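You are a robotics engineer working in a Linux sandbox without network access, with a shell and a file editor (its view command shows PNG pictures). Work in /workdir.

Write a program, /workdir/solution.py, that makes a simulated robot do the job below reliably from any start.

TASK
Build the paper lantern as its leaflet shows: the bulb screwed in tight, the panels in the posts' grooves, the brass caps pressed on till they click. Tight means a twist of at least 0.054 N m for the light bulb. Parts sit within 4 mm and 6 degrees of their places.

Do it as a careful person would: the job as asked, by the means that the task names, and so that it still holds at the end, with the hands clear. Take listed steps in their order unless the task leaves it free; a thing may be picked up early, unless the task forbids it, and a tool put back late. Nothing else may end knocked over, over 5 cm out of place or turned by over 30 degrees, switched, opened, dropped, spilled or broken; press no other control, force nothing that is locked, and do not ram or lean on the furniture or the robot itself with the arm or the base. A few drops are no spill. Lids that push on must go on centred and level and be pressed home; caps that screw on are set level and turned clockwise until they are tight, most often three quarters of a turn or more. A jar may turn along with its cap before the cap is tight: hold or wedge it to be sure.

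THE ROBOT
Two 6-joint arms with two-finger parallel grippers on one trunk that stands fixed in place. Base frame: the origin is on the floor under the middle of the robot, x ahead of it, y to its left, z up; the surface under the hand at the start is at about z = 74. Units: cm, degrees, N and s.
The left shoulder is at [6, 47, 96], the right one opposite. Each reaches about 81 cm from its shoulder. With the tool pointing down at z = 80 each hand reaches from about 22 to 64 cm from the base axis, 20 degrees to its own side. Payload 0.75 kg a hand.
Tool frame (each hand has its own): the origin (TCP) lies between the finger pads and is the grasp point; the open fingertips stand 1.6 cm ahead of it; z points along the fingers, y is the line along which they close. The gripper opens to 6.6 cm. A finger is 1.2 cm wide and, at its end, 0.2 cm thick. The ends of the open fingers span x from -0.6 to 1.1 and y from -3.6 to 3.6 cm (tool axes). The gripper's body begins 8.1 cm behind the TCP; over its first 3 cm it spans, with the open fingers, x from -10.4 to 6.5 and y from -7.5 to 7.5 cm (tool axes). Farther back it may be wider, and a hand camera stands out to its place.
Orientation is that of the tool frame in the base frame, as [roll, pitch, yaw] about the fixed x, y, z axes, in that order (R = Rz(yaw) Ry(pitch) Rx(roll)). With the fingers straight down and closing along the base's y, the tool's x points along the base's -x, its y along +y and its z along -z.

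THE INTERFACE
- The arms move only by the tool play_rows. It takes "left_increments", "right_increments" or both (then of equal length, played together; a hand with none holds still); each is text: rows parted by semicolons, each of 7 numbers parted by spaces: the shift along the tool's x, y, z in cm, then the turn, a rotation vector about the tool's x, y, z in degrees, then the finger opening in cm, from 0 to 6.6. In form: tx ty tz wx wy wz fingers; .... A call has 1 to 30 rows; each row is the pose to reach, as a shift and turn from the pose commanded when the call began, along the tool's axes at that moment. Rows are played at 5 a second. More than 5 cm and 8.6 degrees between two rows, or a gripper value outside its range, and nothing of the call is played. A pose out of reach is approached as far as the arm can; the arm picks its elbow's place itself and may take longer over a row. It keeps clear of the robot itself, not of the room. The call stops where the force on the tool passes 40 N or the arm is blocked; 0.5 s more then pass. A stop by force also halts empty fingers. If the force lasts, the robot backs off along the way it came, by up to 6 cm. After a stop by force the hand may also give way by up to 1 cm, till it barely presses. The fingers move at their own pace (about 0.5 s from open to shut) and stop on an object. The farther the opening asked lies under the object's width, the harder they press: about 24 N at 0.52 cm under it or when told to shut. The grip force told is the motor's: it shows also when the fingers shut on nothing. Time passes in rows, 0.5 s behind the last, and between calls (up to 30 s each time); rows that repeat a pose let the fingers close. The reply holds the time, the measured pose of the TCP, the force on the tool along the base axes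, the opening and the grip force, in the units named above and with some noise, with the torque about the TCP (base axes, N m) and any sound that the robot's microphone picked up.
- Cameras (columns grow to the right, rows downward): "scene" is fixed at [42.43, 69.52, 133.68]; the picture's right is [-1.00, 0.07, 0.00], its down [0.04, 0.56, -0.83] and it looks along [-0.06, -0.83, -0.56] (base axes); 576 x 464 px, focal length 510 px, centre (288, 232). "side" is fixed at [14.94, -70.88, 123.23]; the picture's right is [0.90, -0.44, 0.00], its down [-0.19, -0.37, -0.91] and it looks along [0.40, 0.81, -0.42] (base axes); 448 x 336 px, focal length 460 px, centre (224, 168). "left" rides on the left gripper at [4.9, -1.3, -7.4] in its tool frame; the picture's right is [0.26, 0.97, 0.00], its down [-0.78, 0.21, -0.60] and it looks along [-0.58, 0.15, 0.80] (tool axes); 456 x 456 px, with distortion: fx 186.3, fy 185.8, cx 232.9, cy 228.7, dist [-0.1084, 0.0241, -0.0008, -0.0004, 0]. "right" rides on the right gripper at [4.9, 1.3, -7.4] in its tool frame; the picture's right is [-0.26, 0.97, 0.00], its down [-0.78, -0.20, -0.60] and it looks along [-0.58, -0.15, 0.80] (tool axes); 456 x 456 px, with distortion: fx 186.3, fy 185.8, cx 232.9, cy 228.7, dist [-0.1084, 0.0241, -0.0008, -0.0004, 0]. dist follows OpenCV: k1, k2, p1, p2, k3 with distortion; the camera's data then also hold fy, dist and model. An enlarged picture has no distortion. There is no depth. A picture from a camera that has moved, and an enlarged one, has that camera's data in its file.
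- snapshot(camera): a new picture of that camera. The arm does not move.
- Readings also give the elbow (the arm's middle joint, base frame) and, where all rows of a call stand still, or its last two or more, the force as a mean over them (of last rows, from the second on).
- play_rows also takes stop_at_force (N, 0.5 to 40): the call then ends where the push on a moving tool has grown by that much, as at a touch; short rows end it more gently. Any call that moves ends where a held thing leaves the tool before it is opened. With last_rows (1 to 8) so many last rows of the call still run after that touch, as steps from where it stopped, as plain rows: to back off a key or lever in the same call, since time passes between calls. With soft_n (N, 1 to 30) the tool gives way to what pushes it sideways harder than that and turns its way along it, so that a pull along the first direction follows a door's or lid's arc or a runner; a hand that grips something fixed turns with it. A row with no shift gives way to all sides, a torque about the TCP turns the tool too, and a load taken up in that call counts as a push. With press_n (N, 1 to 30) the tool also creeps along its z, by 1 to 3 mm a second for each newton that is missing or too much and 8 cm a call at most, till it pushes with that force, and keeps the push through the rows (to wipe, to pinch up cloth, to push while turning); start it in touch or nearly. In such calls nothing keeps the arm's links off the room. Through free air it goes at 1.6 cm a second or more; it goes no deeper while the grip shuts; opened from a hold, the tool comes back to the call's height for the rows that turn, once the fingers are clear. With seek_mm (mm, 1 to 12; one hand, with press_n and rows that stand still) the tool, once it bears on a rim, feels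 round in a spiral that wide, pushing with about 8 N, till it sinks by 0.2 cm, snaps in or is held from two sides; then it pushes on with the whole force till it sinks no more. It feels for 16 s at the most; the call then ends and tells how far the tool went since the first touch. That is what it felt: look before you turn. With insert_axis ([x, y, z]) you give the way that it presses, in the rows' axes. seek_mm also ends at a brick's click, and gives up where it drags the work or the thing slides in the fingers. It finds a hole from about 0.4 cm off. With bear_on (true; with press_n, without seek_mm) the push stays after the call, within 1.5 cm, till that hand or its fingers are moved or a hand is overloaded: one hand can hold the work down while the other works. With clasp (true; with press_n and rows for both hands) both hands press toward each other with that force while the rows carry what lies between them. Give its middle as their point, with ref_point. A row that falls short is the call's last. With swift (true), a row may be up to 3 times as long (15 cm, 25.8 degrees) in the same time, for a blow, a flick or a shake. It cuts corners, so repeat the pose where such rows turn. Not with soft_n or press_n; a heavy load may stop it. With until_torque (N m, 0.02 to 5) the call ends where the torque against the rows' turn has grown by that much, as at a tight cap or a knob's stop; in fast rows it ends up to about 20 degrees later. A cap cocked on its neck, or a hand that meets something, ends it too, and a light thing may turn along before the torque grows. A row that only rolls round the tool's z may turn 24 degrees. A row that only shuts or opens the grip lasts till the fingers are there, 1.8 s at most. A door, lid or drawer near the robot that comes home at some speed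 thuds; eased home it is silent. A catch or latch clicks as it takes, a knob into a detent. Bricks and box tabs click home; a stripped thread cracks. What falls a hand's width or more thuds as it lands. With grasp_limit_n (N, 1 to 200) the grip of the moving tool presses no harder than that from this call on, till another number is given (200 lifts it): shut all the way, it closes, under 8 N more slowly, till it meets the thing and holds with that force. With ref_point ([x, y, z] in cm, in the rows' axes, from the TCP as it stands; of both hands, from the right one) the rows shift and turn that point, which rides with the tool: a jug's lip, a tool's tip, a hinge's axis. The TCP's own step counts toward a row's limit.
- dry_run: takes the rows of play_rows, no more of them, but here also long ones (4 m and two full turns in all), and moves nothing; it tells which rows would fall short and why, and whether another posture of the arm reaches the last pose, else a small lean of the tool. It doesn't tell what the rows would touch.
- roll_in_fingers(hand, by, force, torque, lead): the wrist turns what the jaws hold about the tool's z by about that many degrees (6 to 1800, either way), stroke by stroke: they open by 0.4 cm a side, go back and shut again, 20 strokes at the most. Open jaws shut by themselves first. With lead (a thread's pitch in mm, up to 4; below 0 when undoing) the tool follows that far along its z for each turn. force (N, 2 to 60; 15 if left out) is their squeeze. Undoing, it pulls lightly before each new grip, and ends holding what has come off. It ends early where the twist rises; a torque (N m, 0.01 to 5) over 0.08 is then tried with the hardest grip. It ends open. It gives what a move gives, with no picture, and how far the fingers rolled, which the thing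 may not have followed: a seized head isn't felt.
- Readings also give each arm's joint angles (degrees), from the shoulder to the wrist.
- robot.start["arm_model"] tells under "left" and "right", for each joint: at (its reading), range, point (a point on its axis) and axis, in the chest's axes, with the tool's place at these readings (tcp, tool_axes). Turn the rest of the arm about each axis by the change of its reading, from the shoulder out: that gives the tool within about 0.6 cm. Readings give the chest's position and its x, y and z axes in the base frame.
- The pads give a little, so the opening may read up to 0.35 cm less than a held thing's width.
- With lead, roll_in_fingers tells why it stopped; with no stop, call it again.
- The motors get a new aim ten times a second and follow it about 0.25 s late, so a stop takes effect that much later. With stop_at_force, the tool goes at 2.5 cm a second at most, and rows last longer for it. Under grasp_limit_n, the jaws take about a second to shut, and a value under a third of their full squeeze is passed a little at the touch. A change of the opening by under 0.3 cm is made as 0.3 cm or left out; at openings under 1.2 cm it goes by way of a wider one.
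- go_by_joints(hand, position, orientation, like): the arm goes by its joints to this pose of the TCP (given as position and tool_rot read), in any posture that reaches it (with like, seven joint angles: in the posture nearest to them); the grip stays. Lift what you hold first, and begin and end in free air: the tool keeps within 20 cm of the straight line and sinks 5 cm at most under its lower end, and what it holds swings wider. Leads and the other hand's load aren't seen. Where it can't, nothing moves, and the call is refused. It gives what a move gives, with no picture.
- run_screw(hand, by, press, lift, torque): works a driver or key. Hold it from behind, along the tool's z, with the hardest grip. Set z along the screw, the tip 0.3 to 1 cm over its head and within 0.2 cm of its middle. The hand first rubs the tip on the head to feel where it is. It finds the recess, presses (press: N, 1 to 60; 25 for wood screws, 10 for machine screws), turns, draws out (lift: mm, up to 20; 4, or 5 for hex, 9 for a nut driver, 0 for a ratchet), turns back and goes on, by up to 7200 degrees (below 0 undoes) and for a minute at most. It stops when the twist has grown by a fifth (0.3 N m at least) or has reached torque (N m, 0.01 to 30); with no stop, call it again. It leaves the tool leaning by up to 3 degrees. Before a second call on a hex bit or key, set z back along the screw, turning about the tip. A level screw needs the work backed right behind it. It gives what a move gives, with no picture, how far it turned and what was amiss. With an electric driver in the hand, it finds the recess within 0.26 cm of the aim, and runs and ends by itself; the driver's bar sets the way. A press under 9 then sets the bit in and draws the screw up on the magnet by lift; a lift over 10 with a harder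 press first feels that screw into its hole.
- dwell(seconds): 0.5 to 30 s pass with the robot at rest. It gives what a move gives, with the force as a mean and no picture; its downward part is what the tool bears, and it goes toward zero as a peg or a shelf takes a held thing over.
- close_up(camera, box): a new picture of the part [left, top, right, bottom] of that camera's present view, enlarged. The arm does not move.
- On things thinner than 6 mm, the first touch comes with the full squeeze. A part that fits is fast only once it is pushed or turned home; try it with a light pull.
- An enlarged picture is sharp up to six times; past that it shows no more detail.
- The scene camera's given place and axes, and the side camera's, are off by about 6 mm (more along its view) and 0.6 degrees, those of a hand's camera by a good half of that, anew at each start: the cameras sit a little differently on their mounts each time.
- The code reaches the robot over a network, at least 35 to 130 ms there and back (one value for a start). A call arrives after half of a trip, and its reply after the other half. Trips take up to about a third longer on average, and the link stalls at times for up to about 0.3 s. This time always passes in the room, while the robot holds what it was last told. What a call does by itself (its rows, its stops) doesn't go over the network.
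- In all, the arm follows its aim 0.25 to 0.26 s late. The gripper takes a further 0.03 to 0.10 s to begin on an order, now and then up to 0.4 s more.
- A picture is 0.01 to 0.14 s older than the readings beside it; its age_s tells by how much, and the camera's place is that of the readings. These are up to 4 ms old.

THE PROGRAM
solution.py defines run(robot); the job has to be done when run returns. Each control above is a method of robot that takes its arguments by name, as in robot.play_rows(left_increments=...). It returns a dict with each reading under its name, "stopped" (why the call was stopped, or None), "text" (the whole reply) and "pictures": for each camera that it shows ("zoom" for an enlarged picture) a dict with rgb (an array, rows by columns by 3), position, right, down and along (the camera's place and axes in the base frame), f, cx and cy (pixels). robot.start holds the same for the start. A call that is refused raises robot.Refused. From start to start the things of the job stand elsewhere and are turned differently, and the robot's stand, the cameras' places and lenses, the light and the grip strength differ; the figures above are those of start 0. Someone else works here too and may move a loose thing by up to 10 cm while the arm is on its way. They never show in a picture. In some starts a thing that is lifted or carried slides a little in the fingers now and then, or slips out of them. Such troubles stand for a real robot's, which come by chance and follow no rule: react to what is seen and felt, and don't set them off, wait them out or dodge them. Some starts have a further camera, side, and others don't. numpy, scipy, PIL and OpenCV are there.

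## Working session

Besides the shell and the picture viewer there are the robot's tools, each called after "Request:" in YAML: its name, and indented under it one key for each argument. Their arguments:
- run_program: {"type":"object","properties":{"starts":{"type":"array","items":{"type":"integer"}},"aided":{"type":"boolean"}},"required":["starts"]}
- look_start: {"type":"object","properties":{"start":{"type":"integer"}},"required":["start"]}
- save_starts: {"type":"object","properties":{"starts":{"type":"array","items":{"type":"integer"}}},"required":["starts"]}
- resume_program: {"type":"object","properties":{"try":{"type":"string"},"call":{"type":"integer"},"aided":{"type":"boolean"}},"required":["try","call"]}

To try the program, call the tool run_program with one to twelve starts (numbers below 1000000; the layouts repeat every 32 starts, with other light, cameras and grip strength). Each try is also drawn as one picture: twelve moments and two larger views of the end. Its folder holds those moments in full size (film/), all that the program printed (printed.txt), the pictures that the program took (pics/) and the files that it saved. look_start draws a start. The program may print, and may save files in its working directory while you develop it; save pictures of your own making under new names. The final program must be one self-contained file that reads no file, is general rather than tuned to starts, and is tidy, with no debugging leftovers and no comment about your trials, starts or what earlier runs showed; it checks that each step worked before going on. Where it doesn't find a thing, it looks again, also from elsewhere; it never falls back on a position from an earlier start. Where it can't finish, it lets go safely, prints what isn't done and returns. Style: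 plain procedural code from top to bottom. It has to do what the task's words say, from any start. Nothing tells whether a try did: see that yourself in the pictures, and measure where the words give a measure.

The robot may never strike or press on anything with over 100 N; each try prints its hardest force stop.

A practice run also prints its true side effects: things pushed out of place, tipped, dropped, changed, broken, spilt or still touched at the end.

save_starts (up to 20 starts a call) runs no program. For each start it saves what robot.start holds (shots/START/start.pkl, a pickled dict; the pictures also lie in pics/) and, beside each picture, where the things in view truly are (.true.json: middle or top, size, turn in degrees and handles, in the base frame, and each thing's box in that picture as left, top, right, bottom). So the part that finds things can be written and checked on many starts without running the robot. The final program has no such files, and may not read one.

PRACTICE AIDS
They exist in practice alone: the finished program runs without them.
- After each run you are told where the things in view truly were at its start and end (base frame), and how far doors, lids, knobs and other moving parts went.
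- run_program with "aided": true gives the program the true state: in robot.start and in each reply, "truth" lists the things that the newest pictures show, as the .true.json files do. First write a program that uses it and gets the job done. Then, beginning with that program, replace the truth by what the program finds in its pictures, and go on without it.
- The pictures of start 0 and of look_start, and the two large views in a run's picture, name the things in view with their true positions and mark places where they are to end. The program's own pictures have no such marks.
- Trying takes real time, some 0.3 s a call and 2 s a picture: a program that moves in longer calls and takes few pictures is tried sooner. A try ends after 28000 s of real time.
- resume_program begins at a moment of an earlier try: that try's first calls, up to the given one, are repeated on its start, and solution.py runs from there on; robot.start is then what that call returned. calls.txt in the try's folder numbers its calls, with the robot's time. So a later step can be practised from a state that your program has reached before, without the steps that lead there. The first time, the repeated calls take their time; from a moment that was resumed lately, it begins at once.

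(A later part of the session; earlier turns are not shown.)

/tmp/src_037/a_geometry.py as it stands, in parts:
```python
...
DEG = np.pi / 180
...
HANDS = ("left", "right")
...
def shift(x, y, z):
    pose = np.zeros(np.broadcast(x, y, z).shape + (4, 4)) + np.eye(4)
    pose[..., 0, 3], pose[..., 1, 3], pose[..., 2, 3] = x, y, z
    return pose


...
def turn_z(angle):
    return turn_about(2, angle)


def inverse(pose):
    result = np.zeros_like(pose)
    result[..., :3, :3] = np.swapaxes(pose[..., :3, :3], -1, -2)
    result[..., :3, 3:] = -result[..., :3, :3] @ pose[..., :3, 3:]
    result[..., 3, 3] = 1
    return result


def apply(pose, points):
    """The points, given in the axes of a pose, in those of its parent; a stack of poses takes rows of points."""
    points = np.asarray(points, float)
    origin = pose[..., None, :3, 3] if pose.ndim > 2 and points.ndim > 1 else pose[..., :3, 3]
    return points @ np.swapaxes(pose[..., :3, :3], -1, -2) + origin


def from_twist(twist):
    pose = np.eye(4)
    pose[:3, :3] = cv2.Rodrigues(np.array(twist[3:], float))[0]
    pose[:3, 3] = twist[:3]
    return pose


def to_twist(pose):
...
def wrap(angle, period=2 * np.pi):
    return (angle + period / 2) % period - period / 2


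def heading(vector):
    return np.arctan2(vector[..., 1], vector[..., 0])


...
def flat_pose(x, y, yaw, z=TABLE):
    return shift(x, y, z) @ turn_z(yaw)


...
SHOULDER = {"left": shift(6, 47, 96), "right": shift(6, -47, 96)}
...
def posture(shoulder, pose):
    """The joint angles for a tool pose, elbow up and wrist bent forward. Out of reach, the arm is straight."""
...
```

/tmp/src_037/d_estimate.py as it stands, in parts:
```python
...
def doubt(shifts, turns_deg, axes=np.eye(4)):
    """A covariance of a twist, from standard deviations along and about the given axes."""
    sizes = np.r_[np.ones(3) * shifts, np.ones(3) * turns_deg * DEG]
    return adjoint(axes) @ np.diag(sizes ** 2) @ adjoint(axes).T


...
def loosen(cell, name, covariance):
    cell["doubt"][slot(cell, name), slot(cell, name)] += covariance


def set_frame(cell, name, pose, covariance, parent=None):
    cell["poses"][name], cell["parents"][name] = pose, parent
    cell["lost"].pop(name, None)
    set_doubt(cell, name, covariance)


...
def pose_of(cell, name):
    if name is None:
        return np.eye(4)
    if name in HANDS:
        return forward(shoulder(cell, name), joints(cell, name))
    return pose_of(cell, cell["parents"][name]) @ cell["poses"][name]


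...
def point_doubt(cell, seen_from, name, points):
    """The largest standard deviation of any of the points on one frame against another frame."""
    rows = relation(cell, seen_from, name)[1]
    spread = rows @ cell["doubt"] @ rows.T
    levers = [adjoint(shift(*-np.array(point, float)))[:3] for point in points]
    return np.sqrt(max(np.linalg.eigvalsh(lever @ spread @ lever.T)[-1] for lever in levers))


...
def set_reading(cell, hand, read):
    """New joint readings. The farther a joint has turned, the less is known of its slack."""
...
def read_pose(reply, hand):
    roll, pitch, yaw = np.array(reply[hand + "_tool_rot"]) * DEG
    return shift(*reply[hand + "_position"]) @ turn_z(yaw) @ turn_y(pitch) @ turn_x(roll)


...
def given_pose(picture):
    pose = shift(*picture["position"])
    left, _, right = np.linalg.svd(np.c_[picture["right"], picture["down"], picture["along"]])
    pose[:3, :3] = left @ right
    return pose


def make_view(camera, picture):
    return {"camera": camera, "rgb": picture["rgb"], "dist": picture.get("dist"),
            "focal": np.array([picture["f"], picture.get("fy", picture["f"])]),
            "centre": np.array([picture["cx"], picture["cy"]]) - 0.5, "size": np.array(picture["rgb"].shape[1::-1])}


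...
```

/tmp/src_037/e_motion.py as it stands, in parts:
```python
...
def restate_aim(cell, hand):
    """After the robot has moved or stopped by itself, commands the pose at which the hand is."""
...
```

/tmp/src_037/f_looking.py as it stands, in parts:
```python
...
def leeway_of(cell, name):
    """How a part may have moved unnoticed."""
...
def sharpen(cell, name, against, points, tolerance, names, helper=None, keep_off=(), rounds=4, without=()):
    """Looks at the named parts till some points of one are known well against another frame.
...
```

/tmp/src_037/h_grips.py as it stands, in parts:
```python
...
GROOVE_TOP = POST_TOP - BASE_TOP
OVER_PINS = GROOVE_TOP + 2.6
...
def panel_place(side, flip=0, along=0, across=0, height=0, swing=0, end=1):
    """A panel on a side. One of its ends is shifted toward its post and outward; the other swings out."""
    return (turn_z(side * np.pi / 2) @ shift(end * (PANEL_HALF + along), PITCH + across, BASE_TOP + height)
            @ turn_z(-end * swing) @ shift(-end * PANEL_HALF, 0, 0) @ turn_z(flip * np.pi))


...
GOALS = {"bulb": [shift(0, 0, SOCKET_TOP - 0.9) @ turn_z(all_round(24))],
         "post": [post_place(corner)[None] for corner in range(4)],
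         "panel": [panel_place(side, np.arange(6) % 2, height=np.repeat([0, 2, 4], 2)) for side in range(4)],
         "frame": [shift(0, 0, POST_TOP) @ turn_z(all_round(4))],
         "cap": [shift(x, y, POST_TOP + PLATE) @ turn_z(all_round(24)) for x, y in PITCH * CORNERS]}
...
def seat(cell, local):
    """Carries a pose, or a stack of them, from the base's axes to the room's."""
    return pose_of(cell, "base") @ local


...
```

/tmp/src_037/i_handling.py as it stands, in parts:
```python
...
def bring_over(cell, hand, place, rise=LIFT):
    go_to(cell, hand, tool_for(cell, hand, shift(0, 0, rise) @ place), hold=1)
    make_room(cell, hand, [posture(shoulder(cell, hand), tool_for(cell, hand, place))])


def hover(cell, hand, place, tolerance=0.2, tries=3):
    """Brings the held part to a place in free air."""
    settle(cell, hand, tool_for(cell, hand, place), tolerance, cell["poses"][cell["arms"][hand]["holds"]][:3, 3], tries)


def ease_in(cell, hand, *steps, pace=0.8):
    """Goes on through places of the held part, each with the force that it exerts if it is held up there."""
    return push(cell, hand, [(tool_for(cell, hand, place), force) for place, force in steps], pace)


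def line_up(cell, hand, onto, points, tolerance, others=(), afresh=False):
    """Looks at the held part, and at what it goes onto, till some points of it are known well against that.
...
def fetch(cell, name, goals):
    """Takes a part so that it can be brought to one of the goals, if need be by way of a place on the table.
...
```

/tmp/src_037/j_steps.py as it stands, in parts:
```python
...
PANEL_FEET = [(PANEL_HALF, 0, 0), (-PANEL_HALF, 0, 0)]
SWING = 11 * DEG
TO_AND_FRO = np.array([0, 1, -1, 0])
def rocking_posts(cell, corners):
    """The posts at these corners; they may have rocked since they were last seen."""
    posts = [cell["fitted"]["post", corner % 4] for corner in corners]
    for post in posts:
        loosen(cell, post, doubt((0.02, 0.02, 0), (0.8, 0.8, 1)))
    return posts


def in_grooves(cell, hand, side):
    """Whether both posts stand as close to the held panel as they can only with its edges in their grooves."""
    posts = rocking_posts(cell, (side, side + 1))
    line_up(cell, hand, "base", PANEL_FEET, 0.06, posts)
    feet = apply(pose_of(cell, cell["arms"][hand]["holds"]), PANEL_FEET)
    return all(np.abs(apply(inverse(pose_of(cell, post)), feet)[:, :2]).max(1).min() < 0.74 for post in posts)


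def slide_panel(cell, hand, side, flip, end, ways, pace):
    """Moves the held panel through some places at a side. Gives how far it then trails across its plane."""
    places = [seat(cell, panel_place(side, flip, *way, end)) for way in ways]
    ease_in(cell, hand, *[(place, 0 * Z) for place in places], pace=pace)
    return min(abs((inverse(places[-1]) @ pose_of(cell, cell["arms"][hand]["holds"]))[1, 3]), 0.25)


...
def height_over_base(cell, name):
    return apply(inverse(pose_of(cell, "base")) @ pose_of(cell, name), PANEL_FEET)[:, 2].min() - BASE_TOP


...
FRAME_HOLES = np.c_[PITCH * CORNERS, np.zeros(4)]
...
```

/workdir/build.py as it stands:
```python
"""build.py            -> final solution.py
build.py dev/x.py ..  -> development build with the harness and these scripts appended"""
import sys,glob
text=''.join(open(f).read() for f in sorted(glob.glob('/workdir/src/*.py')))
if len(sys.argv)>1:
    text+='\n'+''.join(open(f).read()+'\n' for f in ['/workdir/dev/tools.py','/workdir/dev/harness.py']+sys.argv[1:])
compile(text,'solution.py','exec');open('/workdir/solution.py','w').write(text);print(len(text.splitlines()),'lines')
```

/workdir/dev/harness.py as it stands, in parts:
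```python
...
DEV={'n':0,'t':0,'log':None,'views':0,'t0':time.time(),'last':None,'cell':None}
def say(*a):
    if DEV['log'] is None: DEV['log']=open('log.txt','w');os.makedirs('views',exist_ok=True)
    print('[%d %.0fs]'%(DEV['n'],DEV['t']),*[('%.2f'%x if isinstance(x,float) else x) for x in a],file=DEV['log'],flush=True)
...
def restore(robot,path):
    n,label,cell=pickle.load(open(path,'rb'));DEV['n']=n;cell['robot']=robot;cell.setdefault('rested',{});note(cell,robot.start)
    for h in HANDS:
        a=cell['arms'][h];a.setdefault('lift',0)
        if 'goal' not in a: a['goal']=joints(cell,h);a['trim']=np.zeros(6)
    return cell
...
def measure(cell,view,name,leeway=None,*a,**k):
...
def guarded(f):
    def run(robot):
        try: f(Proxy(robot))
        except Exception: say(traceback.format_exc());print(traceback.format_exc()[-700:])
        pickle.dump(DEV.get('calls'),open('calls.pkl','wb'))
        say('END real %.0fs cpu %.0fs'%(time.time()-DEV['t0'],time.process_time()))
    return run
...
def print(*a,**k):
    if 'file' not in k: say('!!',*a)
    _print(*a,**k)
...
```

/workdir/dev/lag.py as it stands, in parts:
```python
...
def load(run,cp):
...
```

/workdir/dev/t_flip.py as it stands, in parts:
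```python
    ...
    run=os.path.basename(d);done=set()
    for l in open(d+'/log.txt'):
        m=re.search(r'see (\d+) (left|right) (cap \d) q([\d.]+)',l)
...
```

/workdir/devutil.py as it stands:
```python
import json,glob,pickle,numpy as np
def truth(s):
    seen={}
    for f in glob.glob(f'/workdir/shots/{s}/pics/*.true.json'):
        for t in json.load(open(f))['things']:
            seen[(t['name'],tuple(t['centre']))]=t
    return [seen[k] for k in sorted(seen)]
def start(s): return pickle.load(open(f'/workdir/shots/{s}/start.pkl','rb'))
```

```bash
cd /workdir && sed -n '700,706p' runs/037_start25/calls.txt | cut -c1-400; ls runs/037_start25/pics | sed -n '500,506p'; cat runs/037_start25/pics/$(ls runs/037_start25/pics | grep json | sed -n '250p'); ./lg 040_start25 | grep -E "choose_site|slide_base|keep_site|pick_up.*panel|in_grooves|let_go.*panel|!!|turn_bulb bulb" | cut -c1-200
```

```text
700 1431.9 s play_rows
701 1432.2 s close_up
702 1434.4 s play_rows
703 1436.0 s play_rows
704 1436.7 s close_up
705 1437.1 s close_up
706 1438.6 s play_rows
1695_zoom.png
1696_zoom.json
1696_zoom.png
1697_zoom.json
1697_zoom.png
1698_zoom.json
1698_zoom.png
{"position": [8.82, -38.5, 123.29], "right": [-0.6251, 0.7586, 0.1835], "down": [0.5569, 0.2687, 0.7859], "along": [0.5469, 0.5934, -0.5904], "f": 1103.3, "cx": 245.3, "cy": 213.8, "age_s": 0.103}[78 161s]   -> choose_site [36.4  -5.49 74.05] yaw 75.0 tilt 0.0 cpu 42
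[112 243s] slide_base [48.49  3.05 74.05] yaw 8.0 tilt 0.0 -> [36.4  -5.49 74.05] yaw -15.0 tilt 0.0
[132 276s]   -> slide_base [36.73 -5.44 74.04] yaw -14.8 tilt 0.0
[173 354s] turn_bulb bulb z 3.94 base [36.69 -5.62 74.01] yaw -14.5 tilt 0.0
[181 368s] turn_bulb bulb z 3.80 base [36.61 -5.66 74.01] yaw -14.6 tilt 0.0
[188 380s] turn_bulb bulb z 3.65 base [36.63 -5.65 74.01] yaw -14.5 tilt 0.0
[195 393s] turn_bulb bulb z 3.51 base [36.58 -5.66 74.01] yaw -14.5 tilt 0.0
[202 405s] turn_bulb bulb z 3.37 base [36.52 -5.77 74.01] yaw -14.3 tilt 0.0
[211 420s] turn_bulb bulb z 3.23 base [36.49 -5.81 74.01] yaw -14.2 tilt 0.0
[225 439s] ===== keep_site 
[225 439s] keep_site site [36.4  -5.49 74.05] yaw 75.0 tilt 0.0 base [36.65 -5.66 74.01] yaw -13.7 tilt 0.0
[316 608s] pick_up left panel 4 lean -30 az -93 at [-0.49  0.   12.95] [59.47 20.09 74.45] yaw 90.2 tilt 1.6
[335 657s]   -> in_grooves True [[[0.45, -0.04], [10.25, -0.0]], [[0.18, 10.33], [0.03, 0.53]]]
[338 663s] let_go left panel 4 [31.47 -4.41 76.9 ] yaw 76.5 tilt 0.3 lean -29 az -103
[342 666s] pick_up left panel 1 lean -30 az 87 at [ 0.49 -0.   12.95] [47.39 20.06 74.46] yaw 90.3 tilt 1.8
[362 711s]   -> in_grooves True [[[0.55, -0.07], [10.34, -0.23]], [[0.1, 10.26], [-0.05, 0.46]]]
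[365 717s] let_go left panel 1 [37.95 -0.42 76.91] yaw -13.9 tilt 0.3 lean -30 az -15
[368 720s] pick_up left panel 2 lean -60 az -91 at [ 3.15  0.   12.84] [51.44 20.09 74.45] yaw 90.2 tilt 1.6
[389 768s]   -> in_grooves True [[[10.19, -0.18], [0.39, 0.08]], [[0.08, 0.62], [0.38, 10.41]]]
[392 774s] let_go left panel 2 [41.81 -6.78 78.4 ] yaw 76.0 tilt 0.6 lean -59 az -105
[396 777s] pick_up left panel 3 lean -60 az -89 at [ 2.4   0.   12.84] [55.46 20.1  74.45] yaw 90.2 tilt 1.9
[415 825s]   -> in_grooves True [[[0.61, 0.02], [10.41, -0.06]], [[0.21, 10.25], [-0.06, 0.46]]]
[418 830s] let_go left panel 3 [ 35.16 -10.78  78.49] yaw 166.4 tilt 0.4 lean -59 az -14
[656 1206s] !! The lantern is built.
```

```bash
cd /workdir && cat mont.py | head -20; python3 - <<'E'
import glob,os,json
L=[l.split() for l in open('runs/037_start25/calls.txt')]
T={int(l[0]):float(l[1]) for l in L if l[0].isdigit()}
fs=sorted(glob.glob('runs/037_start25/pics/*_zoom.png'),key=lambda f:int(os.path.basename(f).split('_')[0]))
print([(int(os.path.basename(f).split('_')[0]),int(T[int(os.path.basename(f).split('_')[0])])) for f in fs if 380<int(os.path.basename(f).split('_')[0])<620])
E
```

```text
import sys
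from PIL import Image
def mont(files,out,cols=3,scale=1.0):
    ims=[Image.open(f).convert('RGB') for f in files]
    if scale!=1: ims=[i.resize((int(i.width*scale),int(i.height*scale)),Image.LANCZOS) for i in ims]
    w=max(i.width for i in ims);h=max(i.height for i in ims)
    rows=(len(ims)+cols-1)//cols
    W=Image.new('RGB',(w*cols,h*rows))
    for k,i in enumerate(ims): W.paste(i,((k%cols)*w,(k//cols)*h))
    W.save(out)
if __name__=='__main__':
    mont(sys.argv[4:],sys.argv[1],int(sys.argv[2]),float(sys.argv[3]))
[(385, 739), (390, 754), (396, 761), (399, 764), (401, 772), (413, 802), (418, 811), (419, 813), (430, 826), (431, 828), (433, 838), (436, 845), (448, 864), (449, 866), (455, 885), (458, 894), (466, 906), (468, 908), (469, 909), (479, 932), (480, 933), (483, 936), (484, 937), (487, 946), (488, 950), (499, 973), (500, 974), (503, 982), (504, 986), (508, 1001), (509, 1001), (520, 1022), (521, 1028), (522, 1029), (525, 1038), (526, 1039), (537, 1063), (540, 1071), (544, 1076), (545, 1076), (553, 1103), (556, 1107), (559, 1110), (560, 1111), (570, 1140), (572, 1143), (576, 1146), (585, 1174), (587, 1177), (591, 1182), (599, 1203), (602, 1213), (605, 1217), (606, 1218), (617, 1247), (619, 1248)]
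```

```bash
cd /workdir && python3 mont.py /tmp/m.png 5 0.55 $(for n in 466 468 469 479 480 483 484 487 488 499 500 503 504 508 509 520 521 522 525 526; do echo runs/037_start25/pics/${n}_zoom.png; done)
```

```text
(no output)
```

View /tmp/m.png

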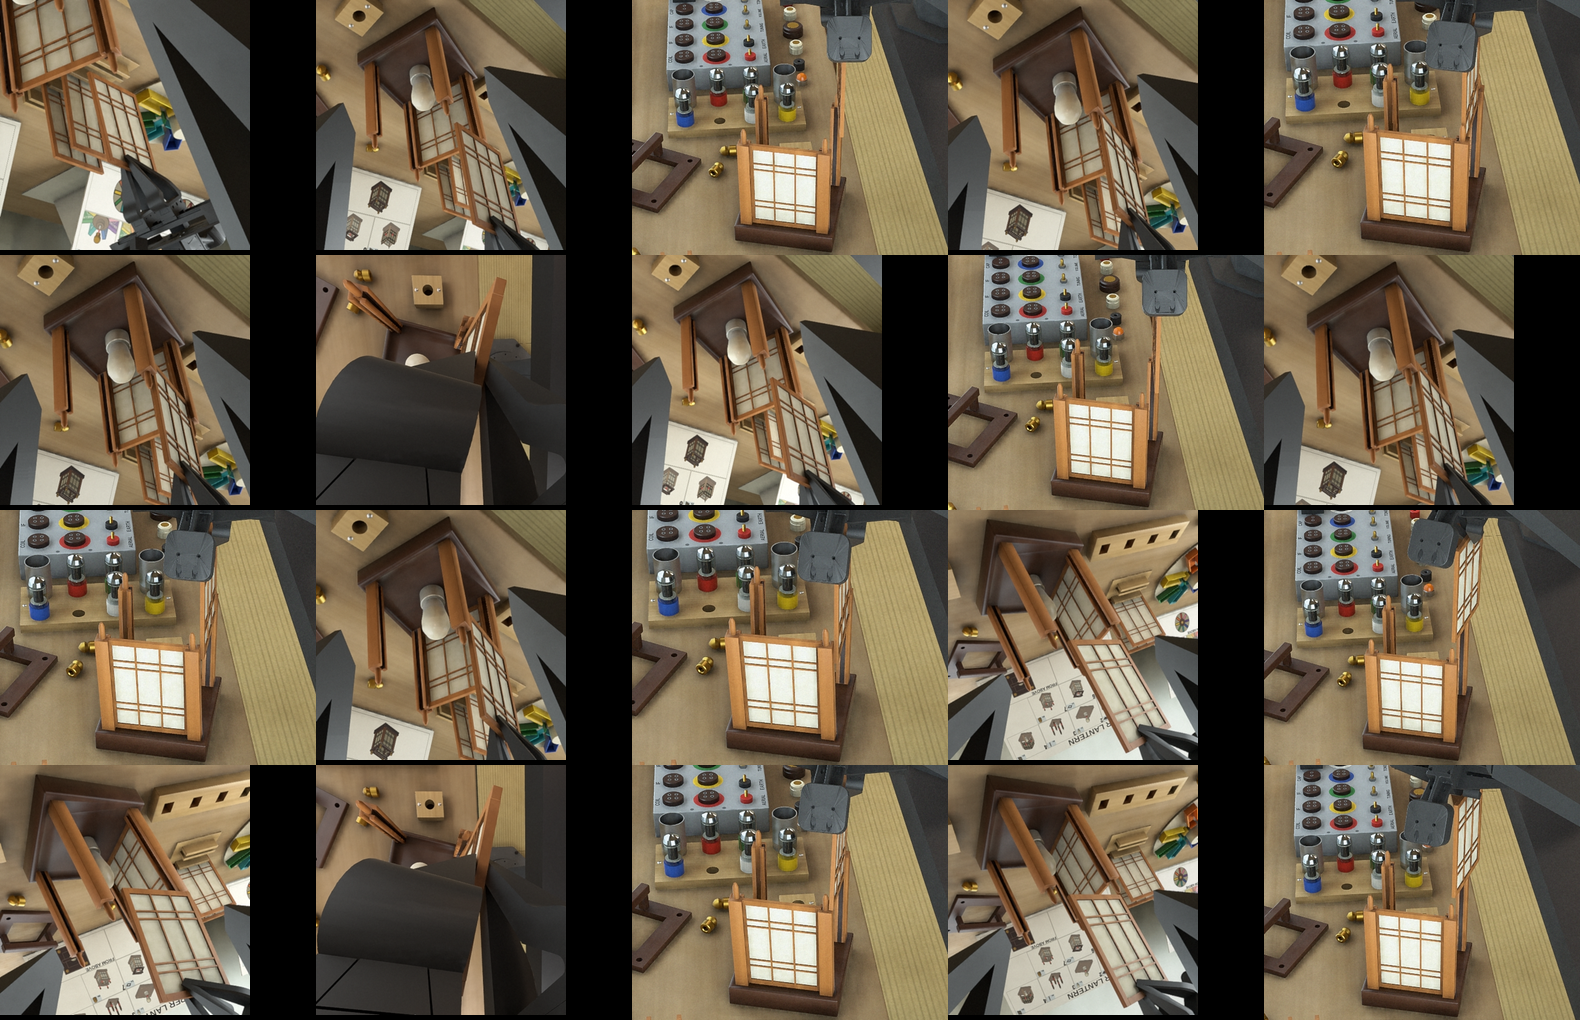

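```bash
cd /workdir && python3 - <<'E'
from PIL import Image
P='runs/037_start25/pics/%d_zoom.png'
crops=[(479,(180,130,380,330)),(483,(180,130,380,330)),(484,(230,20,400,190)),(499,(180,130,380,330)),(503,(180,130,380,330)),(520,(130,130,380,330)),(521,(230,20,400,190)),(480,(300,130,460,290))]
W=Image.new('RGB',(1600,800))
for k,(n,b) in enumerate(crops): W.paste(Image.open(P%n).crop(b).resize((400,400),Image.LANCZOS),((k%4)*400,(k//4)*400))
W.save('/tmp/m.png')
E
```

```text
(no output)
```

View /tmp/m.png

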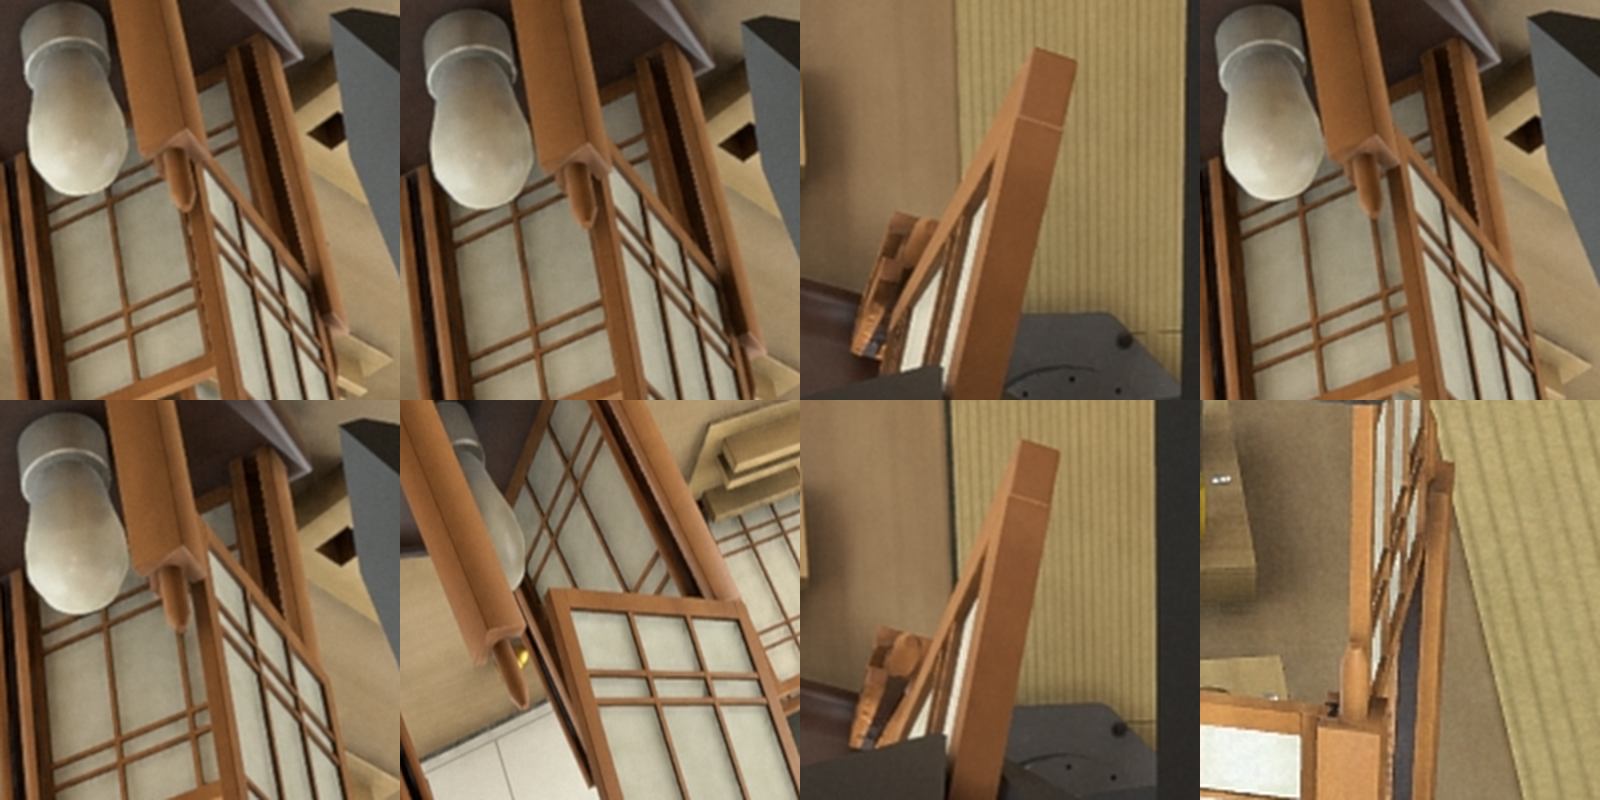

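```bash
cd /workdir && ls runs/040_start25/cp_* | tr '\n' ' ' | sed 's#runs/040_start25/##g'; cat dev/lib.py | cut -c1-220; cat > dev/t_post_mortem.py <<'E'
exec(open('/workdir/dev/lib.py').read())
import json,glob
R='runs/037_start25/pics/'
cp=[f for f in sorted(glob.glob('runs/040_start25/cp_*')) if len(pickle.load(open(f,'rb'))[2]['fitted'])==5][0]
cell=pickle.load(open(cp,'rb'))[2]
st=start(25);mount={h:inverse(read_pose(st,h))@given_pose(st['pictures'][h]) for h in HANDS}
fixed={n:np.array(p['position']) for n,p in st['pictures'].items() if n not in HANDS}
def view_of(n):
    j=json.load(open(R+'%03d_zoom.json'%n));j['rgb']=np.array(Image.open(R+'%03d_zoom.png'%n).convert('RGB'))
    for c,p in fixed.items():
        if np.allclose(p,j['position'],atol=.05): return make_view(c+' camera',j),None
    return j
for n in range(440,620):
    if os.path.exists(R+'%03d_zoom.json'%n):
        v=view_of(n)
        if isinstance(v,tuple): print(n,v[0]['camera']);continue
        print(n,np.round(v['position'],1),[ (posture(SHOULDER[h],given_pose(v)@inverse(mount[h]))/DEG).round(0) for h in HANDS])
E
python3 dev/t_post_mortem.py | head -30
```

```text
cp_0078.pkl cp_0151.pkl cp_0167.pkl cp_0225.pkl cp_0248.pkl cp_0272.pkl cp_0294.pkl cp_0316.pkl cp_0342.pkl cp_0368.pkl cp_0396.pkl cp_0421.pkl cp_0445.pkl cp_0465.pkl cp_0482.pkl cp_0524.pkl cp_0543.pkl cp_0562.pkl cp_0577.pkl cp_0627.pkl cp_0652.pkl import sys,glob,pickle,time,json,os
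sys.path.insert(0,'/workdir')
for _f in sorted(glob.glob('/workdir/src/*.py')): exec(compile(open(_f).read(),_f,'exec'))
exec(open('/workdir/dev/tools.py').read())
from devutil import truth,start
448 scene camera
449 [  8.8 -38.5 123. ] [array([ -86.,   54.,   11.,   10.,  132., -104.]), array([ 54., -45., 105.,   6., 101.,   3.])]
455 scene camera
458 [48.  21.9 99.8] [array([-20.,  20.,  98., -35.,  52., -93.]), array([ 63.,  71.,  11., -20., 122., -66.])]
466 [  8.8 -38.5 123. ] [array([ -86.,   54.,   11.,   10.,  132., -104.]), array([ 54., -45., 105.,   6., 101.,   3.])]
468 [  8.8 -38.5 123. ] [array([ -86.,   54.,   11.,   10.,  132., -104.]), array([ 54., -45., 105.,   6., 101.,   3.])]
469 scene camera
479 [  8.8 -38.5 123. ] [array([ -86.,   54.,   11.,   10.,  132., -104.]), array([ 54., -45., 105.,   6., 101.,   3.])]
480 scene camera
483 [  8.8 -38.5 123. ] [array([ -86.,   54.,   11.,   10.,  132., -104.]), array([ 54., -45., 105.,   6., 101.,   3.])]
484 [ 33.5  -5.9 109.6] [array([ -56.,   33.,   58.,  -24.,   70., -128.]), array([ 61.,  58.,  11., -12., 139., -52.])]
487 [  8.8 -38.5 123. ] [array([ -86.,   54.,   11.,   10.,  132., -104.]), array([ 54., -45., 105.,   6., 101.,   3.])]
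488 scene camera
499 [  8.8 -38.5 123. ] [array([ -86.,   54.,   11.,   10.,  132., -104.]), array([ 54., -45., 105.,   6., 101.,   3.])]
500 scene camera
503 [  8.8 -38.5 123. ] [array([ -86.,   54.,   11.,   10.,  132., -104.]), array([ 54., -45., 105.,   6., 101.,   3.])]
504 scene camera
508 [  7.8 -19.3 104.4] [array([-90.,  63.,  11.,  41., 127., -50.]), array([ 92., -24., 133., -43.,  52., 105.])]
509 scene camera
520 [  7.8 -19.3 104.4] [array([-90.,  63.,  11.,  41., 127., -50.]), array([ 92., -24., 133., -43.,  52., 105.])]
521 [ 33.   -5.9 111.3] [array([ -56.,   31.,   57.,  -24.,   70., -128.]), array([ 61.,  57.,  11., -14., 142., -53.])]
522 scene camera
525 [  7.8 -19.3 104.4] [array([-90.,  63.,  11.,  41., 127., -50.]), array([ 92., -24., 133., -43.,  52., 105.])]
526 scene camera
537 [  7.8 -19.3 104.4] [array([-90.,  63.,  11.,  41., 127., -50.]), array([ 92., -24., 133., -43.,  52., 105.])]
540 [  7.8 -19.3 104.4] [array([-90.,  63.,  11.,  41., 127., -50.]), array([ 92., -24., 133., -43.,  52., 105.])]
544 [  7.8 -19.3 104.4] [array([-90.,  63.,  11.,  41., 127., -50.]), array([ 92., -24., 133., -43.,  52., 105.])]
545 [  7.8 -19.3 104.4] [array([-90.,  63.,  11.,  41., 127., -50.]), array([ 92., -24., 133., -43.,  52., 105.])]
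553 [  7.8 -19.3 104.4] [array([-90.,  63.,  11.,  41., 127., -50.]), array([ 92., -24., 133., -43.,  52., 105.])]
556 [  7.8 -19.3 104.4] [array([-90.,  63.,  11.,  41., 127., -50.]), array([ 92., -24., 133., -43.,  52., 105.])]
```

```bash
cd /workdir && python3 - <<'E'
s=open('dev/t_post_mortem.py').read()
s=s[:s.index('for n in range(440')]+'''
def get(c,n):
    v=view_of(n)
    if isinstance(v,tuple): return v[0]
    h='left' if v['position'][0]>25 else 'right'
    set_reading(c,h,posture(SHOULDER[h],given_pose(v)@inverse(mount[h])));return make_view(h+' camera',v)
B=pose_of(cell,'base');yaw=heading(B[:3,0]);print('yaw',yaw/DEG)
set_frame(cell,'base',flat_pose(37.9,-5.9,yaw-2*DEG,B[2,3]),doubt((.3,.3,.05),(.1,.1,2)))
sides={k:apply(seat(cell,panel_place(k)),(0,0,0))[:2].round(1) for k in range(4)};print(sides)
first=min(sides,key=lambda k:np.linalg.norm(sides[k]-(39.3,-.7)));side=min(sides,key=lambda k:np.linalg.norm(sides[k]-(32.7,-4.4)))
set_frame(cell,'panel 4',panel_place(first),doubt(.05,.5),'base')
get(cell,484);ims=[]
for ns,h in (((468,469),OVER_PINS+.7),((479,480),12.3),((483,484),11.3),((487,488),OVER_PINS+.7),((499,500),12.3),((503,504),11.3),((508,509),OVER_PINS+.7),((520,521,522),12.3),((525,526),OVER_PINS+.7)):
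    set_frame(cell,'panel 2',panel_place(side,height=h),doubt(.6,(2,4,8)),'base');posts=rocking_posts(cell,(side,side+1));posts=rocking_posts(cell,(side,side+1));loosen(cell,'base',doubt((.1,.1,0),(0,0,.7)));q=[]
    for n in ns:
        v=get(cell,n);q.append([round(measure(cell,v,p,leeway_of(cell,p)) or 0,2) for p in ['base']+posts+['panel 2']])
    S=inverse(seat(cell,panel_place(side)))
    print(ns,q,'feet',apply(S@pose_of(cell,'panel 2'),PANEL_FEET).round(2).tolist(),'rot',(to_twist(S@pose_of(cell,'panel 2'))[3:]/DEG).round(1),'posts',[apply(S@pose_of(cell,p),(0,0,15))[:2].round(2).tolist() for p in posts],'sd %.2f'%point_doubt(cell,'base','panel 2',PANEL_FEET),pose_of(cell,'base')[:2,3].round(2))
'''
open('dev/t_post_mortem.py','w').write(s)
E
python3 dev/t_post_mortem.py | sed 's/np.float64//g'
```

```text
yaw -13.521448268966639
{0: array([39.4, -0.7]), 1: array([32.7, -4.4]), 2: array([ 36.4, -11.1]), 3: array([43.1, -7.4])}
(468, 469) [[(0.69), (0.53), (0.61), (0.67)], [(0.65), (0.68), (0.84), (0.59)]] feet [[5.94, 2.13, 16.09], [-3.68, 0.25, 15.82]] rot [-0.3 -1.6 11.1] posts [[5.43, -0.05], [-5.4, -0.04]] sd 0.11 [37.79 -6.16]
(479, 480) [[(0.72), (0.71), (0.67), (0.65)], [(0.64), (0.81), (0.73), (0.63)]] feet [[5.2, 0.13, 11.91], [-4.6, 0.23, 11.99]] rot [ 0.5  0.5 -0.5] posts [[5.65, 0.06], [-5.36, 0.18]] sd 0.06 [37.79 -6.15]
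(483, 484) [[(0.7), (0.7), (0.64), (0.62)], [(0.86), 0, (0.63), 0]] feet [[5.01, 0.28, 11.26], [-4.79, 0.23, 11.2]] rot [ 0.5 -0.3  0.3] posts [[5.87, 0.09], [-5.37, -0.02]] sd 0.33 [37.78 -6.13]
(487, 488) [[(0.68), (0.55), (0.62), (0.68)], [(0.62), (0.65), (0.82), (0.76)]] feet [[5.92, 1.95, 16.23], [-3.7, 0.09, 16.09]] rot [ 0.7 -0.8 10.9] posts [[5.47, -0.06], [-5.37, -0.03]] sd 0.05 [37.8  -6.12]
(499, 500) [[(0.71), (0.63), (0.67), (0.68)], [(0.63), (0.81), (0.72), (0.54)]] feet [[4.9, 0.49, 11.7], [-4.9, 0.64, 11.9]] rot [ 1.6  1.2 -0.9] posts [[5.52, -0.55], [-5.11, -0.14]] sd 0.05 [37.8  -6.11]
(503, 504) [[(0.73), (0.62), (0.64), (0.7)], [(0.68), (0.84), (0.73), (0.63)]] feet [[5.25, 0.57, 10.82], [-4.55, 0.49, 10.75]] rot [ 1.5 -0.4  0.5] posts [[5.56, -0.62], [-5.08, -0.16]] sd 0.05 [37.8  -6.11]
(508, 509) [[(0.78), (0.6), (0.75), (0.84)], [(0.61), (0.74), (0.87), (0.64)]] feet [[4.72, 0.08, 16.14], [-4.9, 1.96, 16.14]] rot [ -0.   -0.  -11.1] posts [[5.48, 0.01], [-5.32, -0.03]] sd 0.04 [37.82 -6.1 ]
(520, 521, 522) [[(0.78), (0.61), (0.8), (0.44)], [(0.47), 0, (0.69), 0], [(0.6), (0.8), (0.74), (0.64)]] feet [[5.08, 0.15, 12.56], [-4.72, 0.08, 12.58]] rot [-0.8  0.1  0.4] posts [[6.23, -0.29], [-5.35, -0.06]] sd 0.16 [37.82 -6.09]
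(525, 526) [[(0.77), (0.62), (0.75), (0.86)], [(0.63), (0.72), (0.82), (0.63)]] feet [[4.69, 0.2, 16.22], [-4.94, 2.05, 16.17]] rot [  0.6  -0.3 -10.9] posts [[5.46, -0.01], [-5.36, -0.05]] sd 0.05 [37.83 -6.09]
```

```bash
cd /workdir && ls runs | tr '\n' ' ' | sed 's/_start[0-9]* / /g' | tr ' ' '\n' | uniq -c | tr '\n' ' '; ./lg 040_start25 | sed -n '/pick_up left panel 1 /,/let_go left panel 1/p' | cut -c1-200
```

```text
      1 002       1 003       1 004       1 005       1 006       3 007       1 008       1 009       1 010       1 011       1 012       3 013       1 014       1 015       1 016       1 017       1 018       1 019       1 020       1 021       1 022       4 023      10 024       4 025       4 026       1 027       1 028       4 029       1 030      12 031      12 032       1 033      12 034      12 035      12 036      12 037       4 039       2 040 [342 666s] pick_up left panel 1 lean -30 az 87 at [ 0.49 -0.   12.95] [47.39 20.06 74.46] yaw 90.3 tilt 1.8
[350 683s]   -> line_up None sd 0.220 mm [476.4 207.2 790.3] deg [ 0.3 -4.3 91.9]
[350 683s]   -> pick_up width 0.37
[353 689s]   -> line_up base sd 0.033 mm [-12.3  67.  194.5] deg [  0.9   2.8 -12.3]
[356 693s]   -> hover mm [ 0.1  0.6 -1.3] deg [ 0.2 -0.   0. ]
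[357 694s]   -> ease_in mm [-0.6  1.7 -1.9] deg [0.4 0.2 0.2] F [0. 0. 0.] read [ 0.8 -1.1  2.6]
[358 700s]   -> ease_in mm [-1.1 -0.7 -1.2] deg [ 0.1 -0.  -0.1] F [0. 0. 0.] read [  5.7 -10.5   1.7]
[359 704s]   -> ease_in mm [-0.6 -0.4 -0.8] deg [-0.  -0.1 -0.2] F [0. 0. 0.] read [-5.4  9.6 -2.9]
[360 711s]   -> ease_in mm [-1.2 -0.4 -1.1] deg [ 0.1 -0.  -0.1] F [0. 0. 0.] read [  5.6 -10.3   1.6]
[362 711s]   -> line_up base sd 0.027 mm [ -0.6  54.5 150. ] deg [ 0.4 -0.1 -0.4]
[362 711s]   -> in_grooves True [[[0.55, -0.07], [10.34, -0.23]], [[0.1, 10.26], [-0.05, 0.46]]]
[363 713s]   -> ease_in mm [0.8 1.7 0.2] deg [ 0.4 -0.2 -0.1] F [-0. -0. -0.] read [ 0.3 -0.8  2.7]
[364 715s]   -> ease_in mm [1.  2.5 0. ] deg [ 0.4 -0.3  0.1] F [-0. -0. -0.] read [ 0.4 -0.4  2.3]
[365 717s]   -> ease_in mm [ 0.2 -0.3  1. ] deg [-0.2 -0.2 -0.1] F [-0. -0. -1.] read [-1.1 -0.3  6.2]
[365 717s] let_go left panel 1 [37.95 -0.42 76.91] yaw -13.9 tilt 0.3 lean -30 az -15
```

```bash
cd /workdir && cat > dev/t_latch.py <<'E'
# statistics of latch attempts from dev logs
exec(open('/workdir/dev/lib.py').read())
import re,collections
def vec(s): return np.array(s.replace('[',' ').replace(']',' ').split(),float)
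rows=[]
for d in sorted(sum([glob.glob('runs/%s_start*'%r) for r in sys.argv[1:]],[])):
    if not os.path.exists(d+'/log.txt'): continue
    done=set();cur=None;eases=[]
    for l in open(d+'/log.txt'):
        l=l.replace('np.float64','')
        m=re.search(r'pick_up (\w+) panel \d lean (-?\d+)',l)
        if m: hand,lean=m[1],int(m[2]);tryn=0
        m=re.search(r'-> line_up base sd \S+ mm (\[.*?\]) deg (\[.*?\])',l)
        if m:
            t=np.r_[vec(m[1])/10,vec(m[2])*DEG];T=from_twist(t)
            if 18<t[2]<21 and np.hypot(*t[:2])>5:
                side=int(np.round((heading(t[:2])-np.pi/2)/(np.pi/2)))%4;P=turn_z(-side*np.pi/2)@T
                sw=wrap(heading(P[:3,0]),np.pi);end=-1 if sw>0 else 1;tryn+=1
                cur=dict(run=d[5:],n=l.split()[0][1:],side=side,end=end,lean=lean,hand=hand,tryn=tryn,first=((side-end)%4 in done),second=((side+end)%4 in done),res=[],eases=[]);rows.append(cur)
        m=re.search(r'-> ease_in mm (\[.*?\]) deg (\[.*?\])',l)
        if m and cur and not cur['res']: cur['eases'].append(np.r_[vec(m[1])[:2],vec(m[2])[2]].round(1).tolist())
        m=re.search(r'in_grooves (True|False) (.*)',l)
        if m and cur:
            P=np.array(eval(m[2]));near=[p[np.argmin(np.abs(p).max(1))] for p in P]
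            near=[near[0],near[1][::-1]][::cur['end']]
            cur['res'].append((m[1]=='True',[x.tolist() for x in near]))
        if 'let_go' in l and 'panel' in l and cur and cur['res']: done.add(cur['side']);cur=None
rows=[r for r in rows if r['res']]
pickle.dump(rows,open('/tmp/latch.pkl','wb'))
for key in (lambda r:(r['first'],r['second']),lambda r:round(abs(r['lean'])/20)*20,lambda r:r['tryn']>1,lambda r:r['run'][:3]):
    S=collections.defaultdict(lambda:[0,0,0])
    for r in rows: S[key(r)][0 if r['res'][0][0] else 1 if r['res'][-1][0] else 2]+=1
    print(sorted(S.items()))
if os.environ.get('V'):
  for r in rows:
    if not r['res'][-1][0]: print(r['run'],r['n'],r['hand'][0],r['lean'],'try',r['tryn'],'nb',int(r['first']),int(r['second']),[x[1] for x in r['res']],r['eases'][1:])
E
V=1 python3 dev/t_latch.py 034 035 036 040 | sed 's/, /,/g' | cut -c1-220
```

```text
[((False,False),[42,3,0]),((False,True),[9,0,3]),((True,False),[50,2,5]),((True,True),[41,2,3])]
[(0,[7,1,0]),(20,[40,3,4]),(40,[76,1,6]),(60,[13,0,0]),(80,[6,2,1])]
[(False,[137,6,6]),(True,[5,1,5])]
[('034',[46,1,3]),('035',[44,2,1]),('036',[44,4,7]),('040',[8,0,0])]
034_start46 326 l -30 try 1 nb 0 1 [[[-0.18,-0.28],[1.53,-0.34]],[[0.48,-0.15],[1.02,-0.23]]] [[1.1,-0.3,-0.0],[2.6,0.5,0.2],[-0.5,1.0,0.0]]
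034_start46 341 l -30 try 2 nb 0 1 [[[0.92,-0.41],[0.3,-1.07]],[[0.86,-0.45],[0.5,-1.07]]] [[0.5,-0.5,0.0],[-2.2,4.3,0.5],[-1.5,2.7,0.2]]
034_start65 428 l -70 try 1 nb 1 1 [[[0.8,0.1],[0.43,-0.02]],[[0.79,0.07],[0.36,0.05]]] [[0.3,0.3,0.0],[0.8,0.2,0.1],[1.4,0.7,-0.1]]
035_start67 379 l -50 try 1 nb 1 0 [[[1.02,-0.32],[0.25,-1.11]],[[0.82,-0.41],[0.62,-1.05]]] [[0.4,0.8,-0.2],[2.1,-2.7,0.0],[2.5,-1.6,0.2]]
036_start100 440 l -20 try 1 nb 1 0 [[[0.82,0.21],[0.46,0.06]],[[0.83,0.14],[0.44,0.04]]] [[-1.8,2.2,-0.2],[-0.2,0.7,0.4],[-2.9,2.1,-0.1]]
036_start100 456 l -20 try 2 nb 0 1 [[[0.44,0.04],[0.83,0.13]],[[0.43,0.02],[0.8,0.05]]] [[-0.7,1.7,-0.0],[-0.7,1.6,-0.1],[-2.9,2.2,0.0]]
036_start100 474 l -20 try 3 nb 1 0 [[[0.83,0.17],[0.43,0.03]],[[0.88,0.33],[0.42,0.05]]] [[-2.1,2.0,0.2],[-1.5,1.8,0.4],[-2.8,2.4,0.2]]
036_start100 490 l -20 try 4 nb 1 0 [[[0.78,0.08],[0.44,0.02]],[[0.77,0.05],[0.43,0.02]]] [[-0.9,2.8,0.1],[-1.3,0.9,0.2],[-2.3,2.0,0.1]]
036_start100 536 l -50 try 1 nb 1 0 [[[0.55,-0.66],[0.26,-1.0]],[[0.59,-0.61],[0.37,-0.96]]] [[-2.6,-1.3,-0.1],[-2.7,-2.3,0.2],[-1.5,-3.0,0.2]]
036_start100 603 l -50 try 1 nb 1 1 [[[0.88,-0.25],[0.48,-0.16]],[[0.75,-0.15],[0.48,-0.12]]] [[-2.9,1.1,0.0],[-3.5,1.5,0.3],[-3.5,2.0,0.1]]
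036_start100 621 l -50 try 2 nb 1 1 [[[0.83,-0.0],[0.48,-0.06]],[[0.77,-0.07],[0.46,-0.08]],[[-3.74,-0.14],[5.56,0.22]]] [[-1.7,-1.1,0.3],[-3.0,-0.2,0.3],[-2.4,-0.1,0.2]]
```

```bash
cd /workdir && sed -n '450,459p' runs/037_start25/calls.txt | tr '\n' ';' && cat > dev/s_latch.py <<'E'
def variant(cell,hand,side,flip,end,v):
    low,slot=GROOVE_TOP-1.2,(cell,hand,side,flip,end)
    a0=0 if v==0 else -0.25
    bring_over(cell,hand,seat(cell,panel_place(side,flip,-0.6,0,OVER_PINS,SWING,end)),0.7)
    line_up(cell,hand,"base",PANEL_FEET,0.08,rocking_posts(cell,(side,side+1)))
    hover(cell,hand,seat(cell,panel_place(side,flip,-0.6,a0,GROOVE_TOP+0.8,SWING,end)))
    slide_panel(*slot,[(-0.6,a0,low,SWING)],0.8)
    if v==0: trail=slide_panel(*slot,[(0.1,a,low,SWING) for a in .4*TO_AND_FRO],0.25)/2
    else: trail=slide_panel(*slot,[(0.1,a,low,SWING) for a in (-.25,.65,0)],0.25)/2
    slide_panel(*slot,[(0.6,0,low,SWING),(0.6,0,low,0)],0.5)
    if v<2: slide_panel(*slot,[(0,a,low,0) for a in (.4+trail)*TO_AND_FRO],0.25)
    if v==2: slide_panel(*slot,[(0,0,low-d,a/9.8) for a,d in zip(.8*TO_AND_FRO,(0,.3,.9,1.2))],0.25)
    if v==3: slide_panel(*slot,[(0,a,low-d,0) for a,d in zip((.4+trail)*TO_AND_FRO,(0,.6,1.8,2.4))],0.25)
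    return in_grooves(cell,hand,side)
def trials(cell,name,side,plan):
    for v,end in plan:
        hand,k=fetch(cell,name,seat(cell,GOALS["panel"][side]))
        ok=variant(cell,hand,side,k%2,end,v)
        P=[apply(inverse(pose_of(cell,cell['fitted']['post',c%4])),apply(pose_of(cell,name),PANEL_FEET))[:,:2] for c in (side,side+1)]
        near=[p[np.argmin(np.abs(p).max(1))] for p in P];near=[near[0],near[1][::-1]][::end]
        S=inverse(seat(cell,panel_place(side)))
        say('TRIAL v',v,'end',end,ok,np.round(near,2).tolist(),'tops',[apply(S@pose_of(cell,cell['fitted']['post',c%4]),(0,0,14))[:2].round(2).tolist() for c in (side,side+1)][::end],pose_of(cell,'base')[:2,3].round(2))
        ease_in(cell,hand,(shift(0,0,OVER_PINS+0.7-height_over_base(cell,name))@pose_of(cell,name),0*Z),pace=1.0)
def state25(robot):
    cell=restore(robot,'/workdir/runs/040_start25/cp_0316.pkl');DEV['n']=455
    B=pose_of(cell,'base')
    set_frame(cell,'base',flat_pose(37.8,-6.1,-15.5*DEG,B[2,3]),doubt((.3,.3,.05),(.1,.1,2)))
    set_frame(cell,'panel 4',panel_place(0),doubt(.05,.5),'base');cell['fitted']['panel',0]='panel 4'
    for h in HANDS: cell['arms'][h]['opening']=cell['arms'][h]['width'].__round__(1);restate_aim(cell,h)
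    sharpen(cell,'base',None,FRAME_HOLES,.02,['base'])
    return cell
E
cat > dev/s_l1.py <<'E'
def run(robot):
    cell=state25(robot)
    trials(cell,'panel 1',1,[(v,e) for r in range(4) for v in range(4) for e in (-1,1) if v or r<3])
run=guarded(run)
E
python3 build.py dev/s_latch.py dev/s_l1.py
```

```text
450 873.0 s play_rows;451 876.8 s play_rows;452 883.5 s play_rows;453 884.9 s play_rows;454 885.2 s close_up;455 885.5 s close_up;456 892.4 s play_rows;457 894.0 s play_rows;458 894.2 s close_up;459 894.5 s close_up;3164 lines
```

Request:
resume_program:
  try: "037_start25"
  call: 455

```text
start 25: the program ran to its end; ended at 897 s after 7 calls; force stops 0; side effects: none; picture: runs/041_start25/film.png
truly, at the start (base frame, cm): lantern base middle [48.6, 3.1, 76.4], turned 8.0 degrees; lantern post middle [35.5, 23.3, 82.8], turned -90.0 degrees; lantern post middle [35.5, 18.1, 82.8], turned 90.0 degrees; lantern post middle [35.5, 12.9, 82.8], turned 0.0 degrees; lantern post middle [35.5, 7.7, 82.8], turned -90.0 degrees; paper panel middle [47.3, 20.0, 81.1], turned -90.0 degrees; paper panel middle [51.7, 20.0, 81.1], turned -90.0 degrees; paper panel middle [55.3, 20.0, 81.1], turned -90.0 degrees; paper panel middle [59.7, 20.0, 81.1], turned -90.0 degrees; lantern top frame middle [56.2, -16.6, 76.3], turned -109.0 degrees; light bulb middle [31.0, -26.1, 75.5], turned -68.0 degrees; brass post cap middle [44.3, -14.6, 74.8], turned 7.0 degrees; brass post cap middle [35.7, -0.4, 74.8], turned 101.0 degrees; brass post cap middle [35.2, 31.3, 74.8], turned 29.0 degrees; brass post cap middle [60.3, 1.9, 74.8], turned 116.0 degrees; yellow valve middle [36.6, -29.3, 78.2], turned -90.0 degrees
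truly, at the end (base frame, cm): lantern base middle [37.9, -6.0, 76.4], turned -16.0 degrees; lantern post middle [31.2, -9.7, 83.6], turned -16.0 degrees; lantern post middle [34.2, 0.6, 83.6], turned -106.0 degrees; lantern post middle [44.5, -2.3, 83.6], turned 164.0 degrees; lantern post middle [41.6, -12.7, 83.6], turned 74.0 degrees; paper panel middle [29.9, 10.4, 78.9], turned -173.0 degrees; paper panel middle [51.7, 20.0, 81.1], turned -90.0 degrees; paper panel middle [55.3, 20.0, 81.1], turned -90.0 degrees; paper panel middle [39.4, -0.9, 83.5], turned -16.0 degrees; lantern top frame middle [60.1, -17.3, 76.3], turned -120.0 degrees; light bulb middle [37.9, -6.0, 80.7], turned -54.0 degrees; brass post cap middle [46.7, -21.7, 74.8], turned 90.0 degrees; brass post cap middle [48.5, -17.2, 74.8], turned 149.0 degrees; brass post cap middle [35.2, 31.3, 74.8], turned 29.0 degrees; brass post cap middle [60.3, 1.9, 74.8], turned 116.0 degrees; carousel platter middle [49.5, 41.5, 76.3], turned -90.0 degrees
^^^^^^^^^^^
  File "solution.py", line 2125, in fetch
    pick_up(cell, hand, name, grip)
    ~~~~~~~^^^^^^^^^^^^^^^^^^^^^^^^
  File "solution.py", line 3083, in g
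    r=f(cell,*a,**k)
  File "solution.py", line 1939, in pick_up
    take_hold(cell, hand, name, grip)
    ~~~~~~~~~^^^^^^^^^^^^^^^^^^^^^^^^
  File "solution.py", line 1927, in take_hold
    reach_for(cell, hand, name, taken, width)
    ~~~~~~~~~^^^^^^^^^^^^^^^^^^^^^^^^^^^^^^^^
  File "solution.py", line 1895, in reach_for
    insist(seen, f"{name} is not where it was")
    ~~~~~~^^^^^^^^^^^^^^^^^^^^^^^^^^^^^^^^^^^^^
  File "solution.py", line 25, in insist
    raise RuntimeError(trouble)
RuntimeError: panel 1 is not where it was
```

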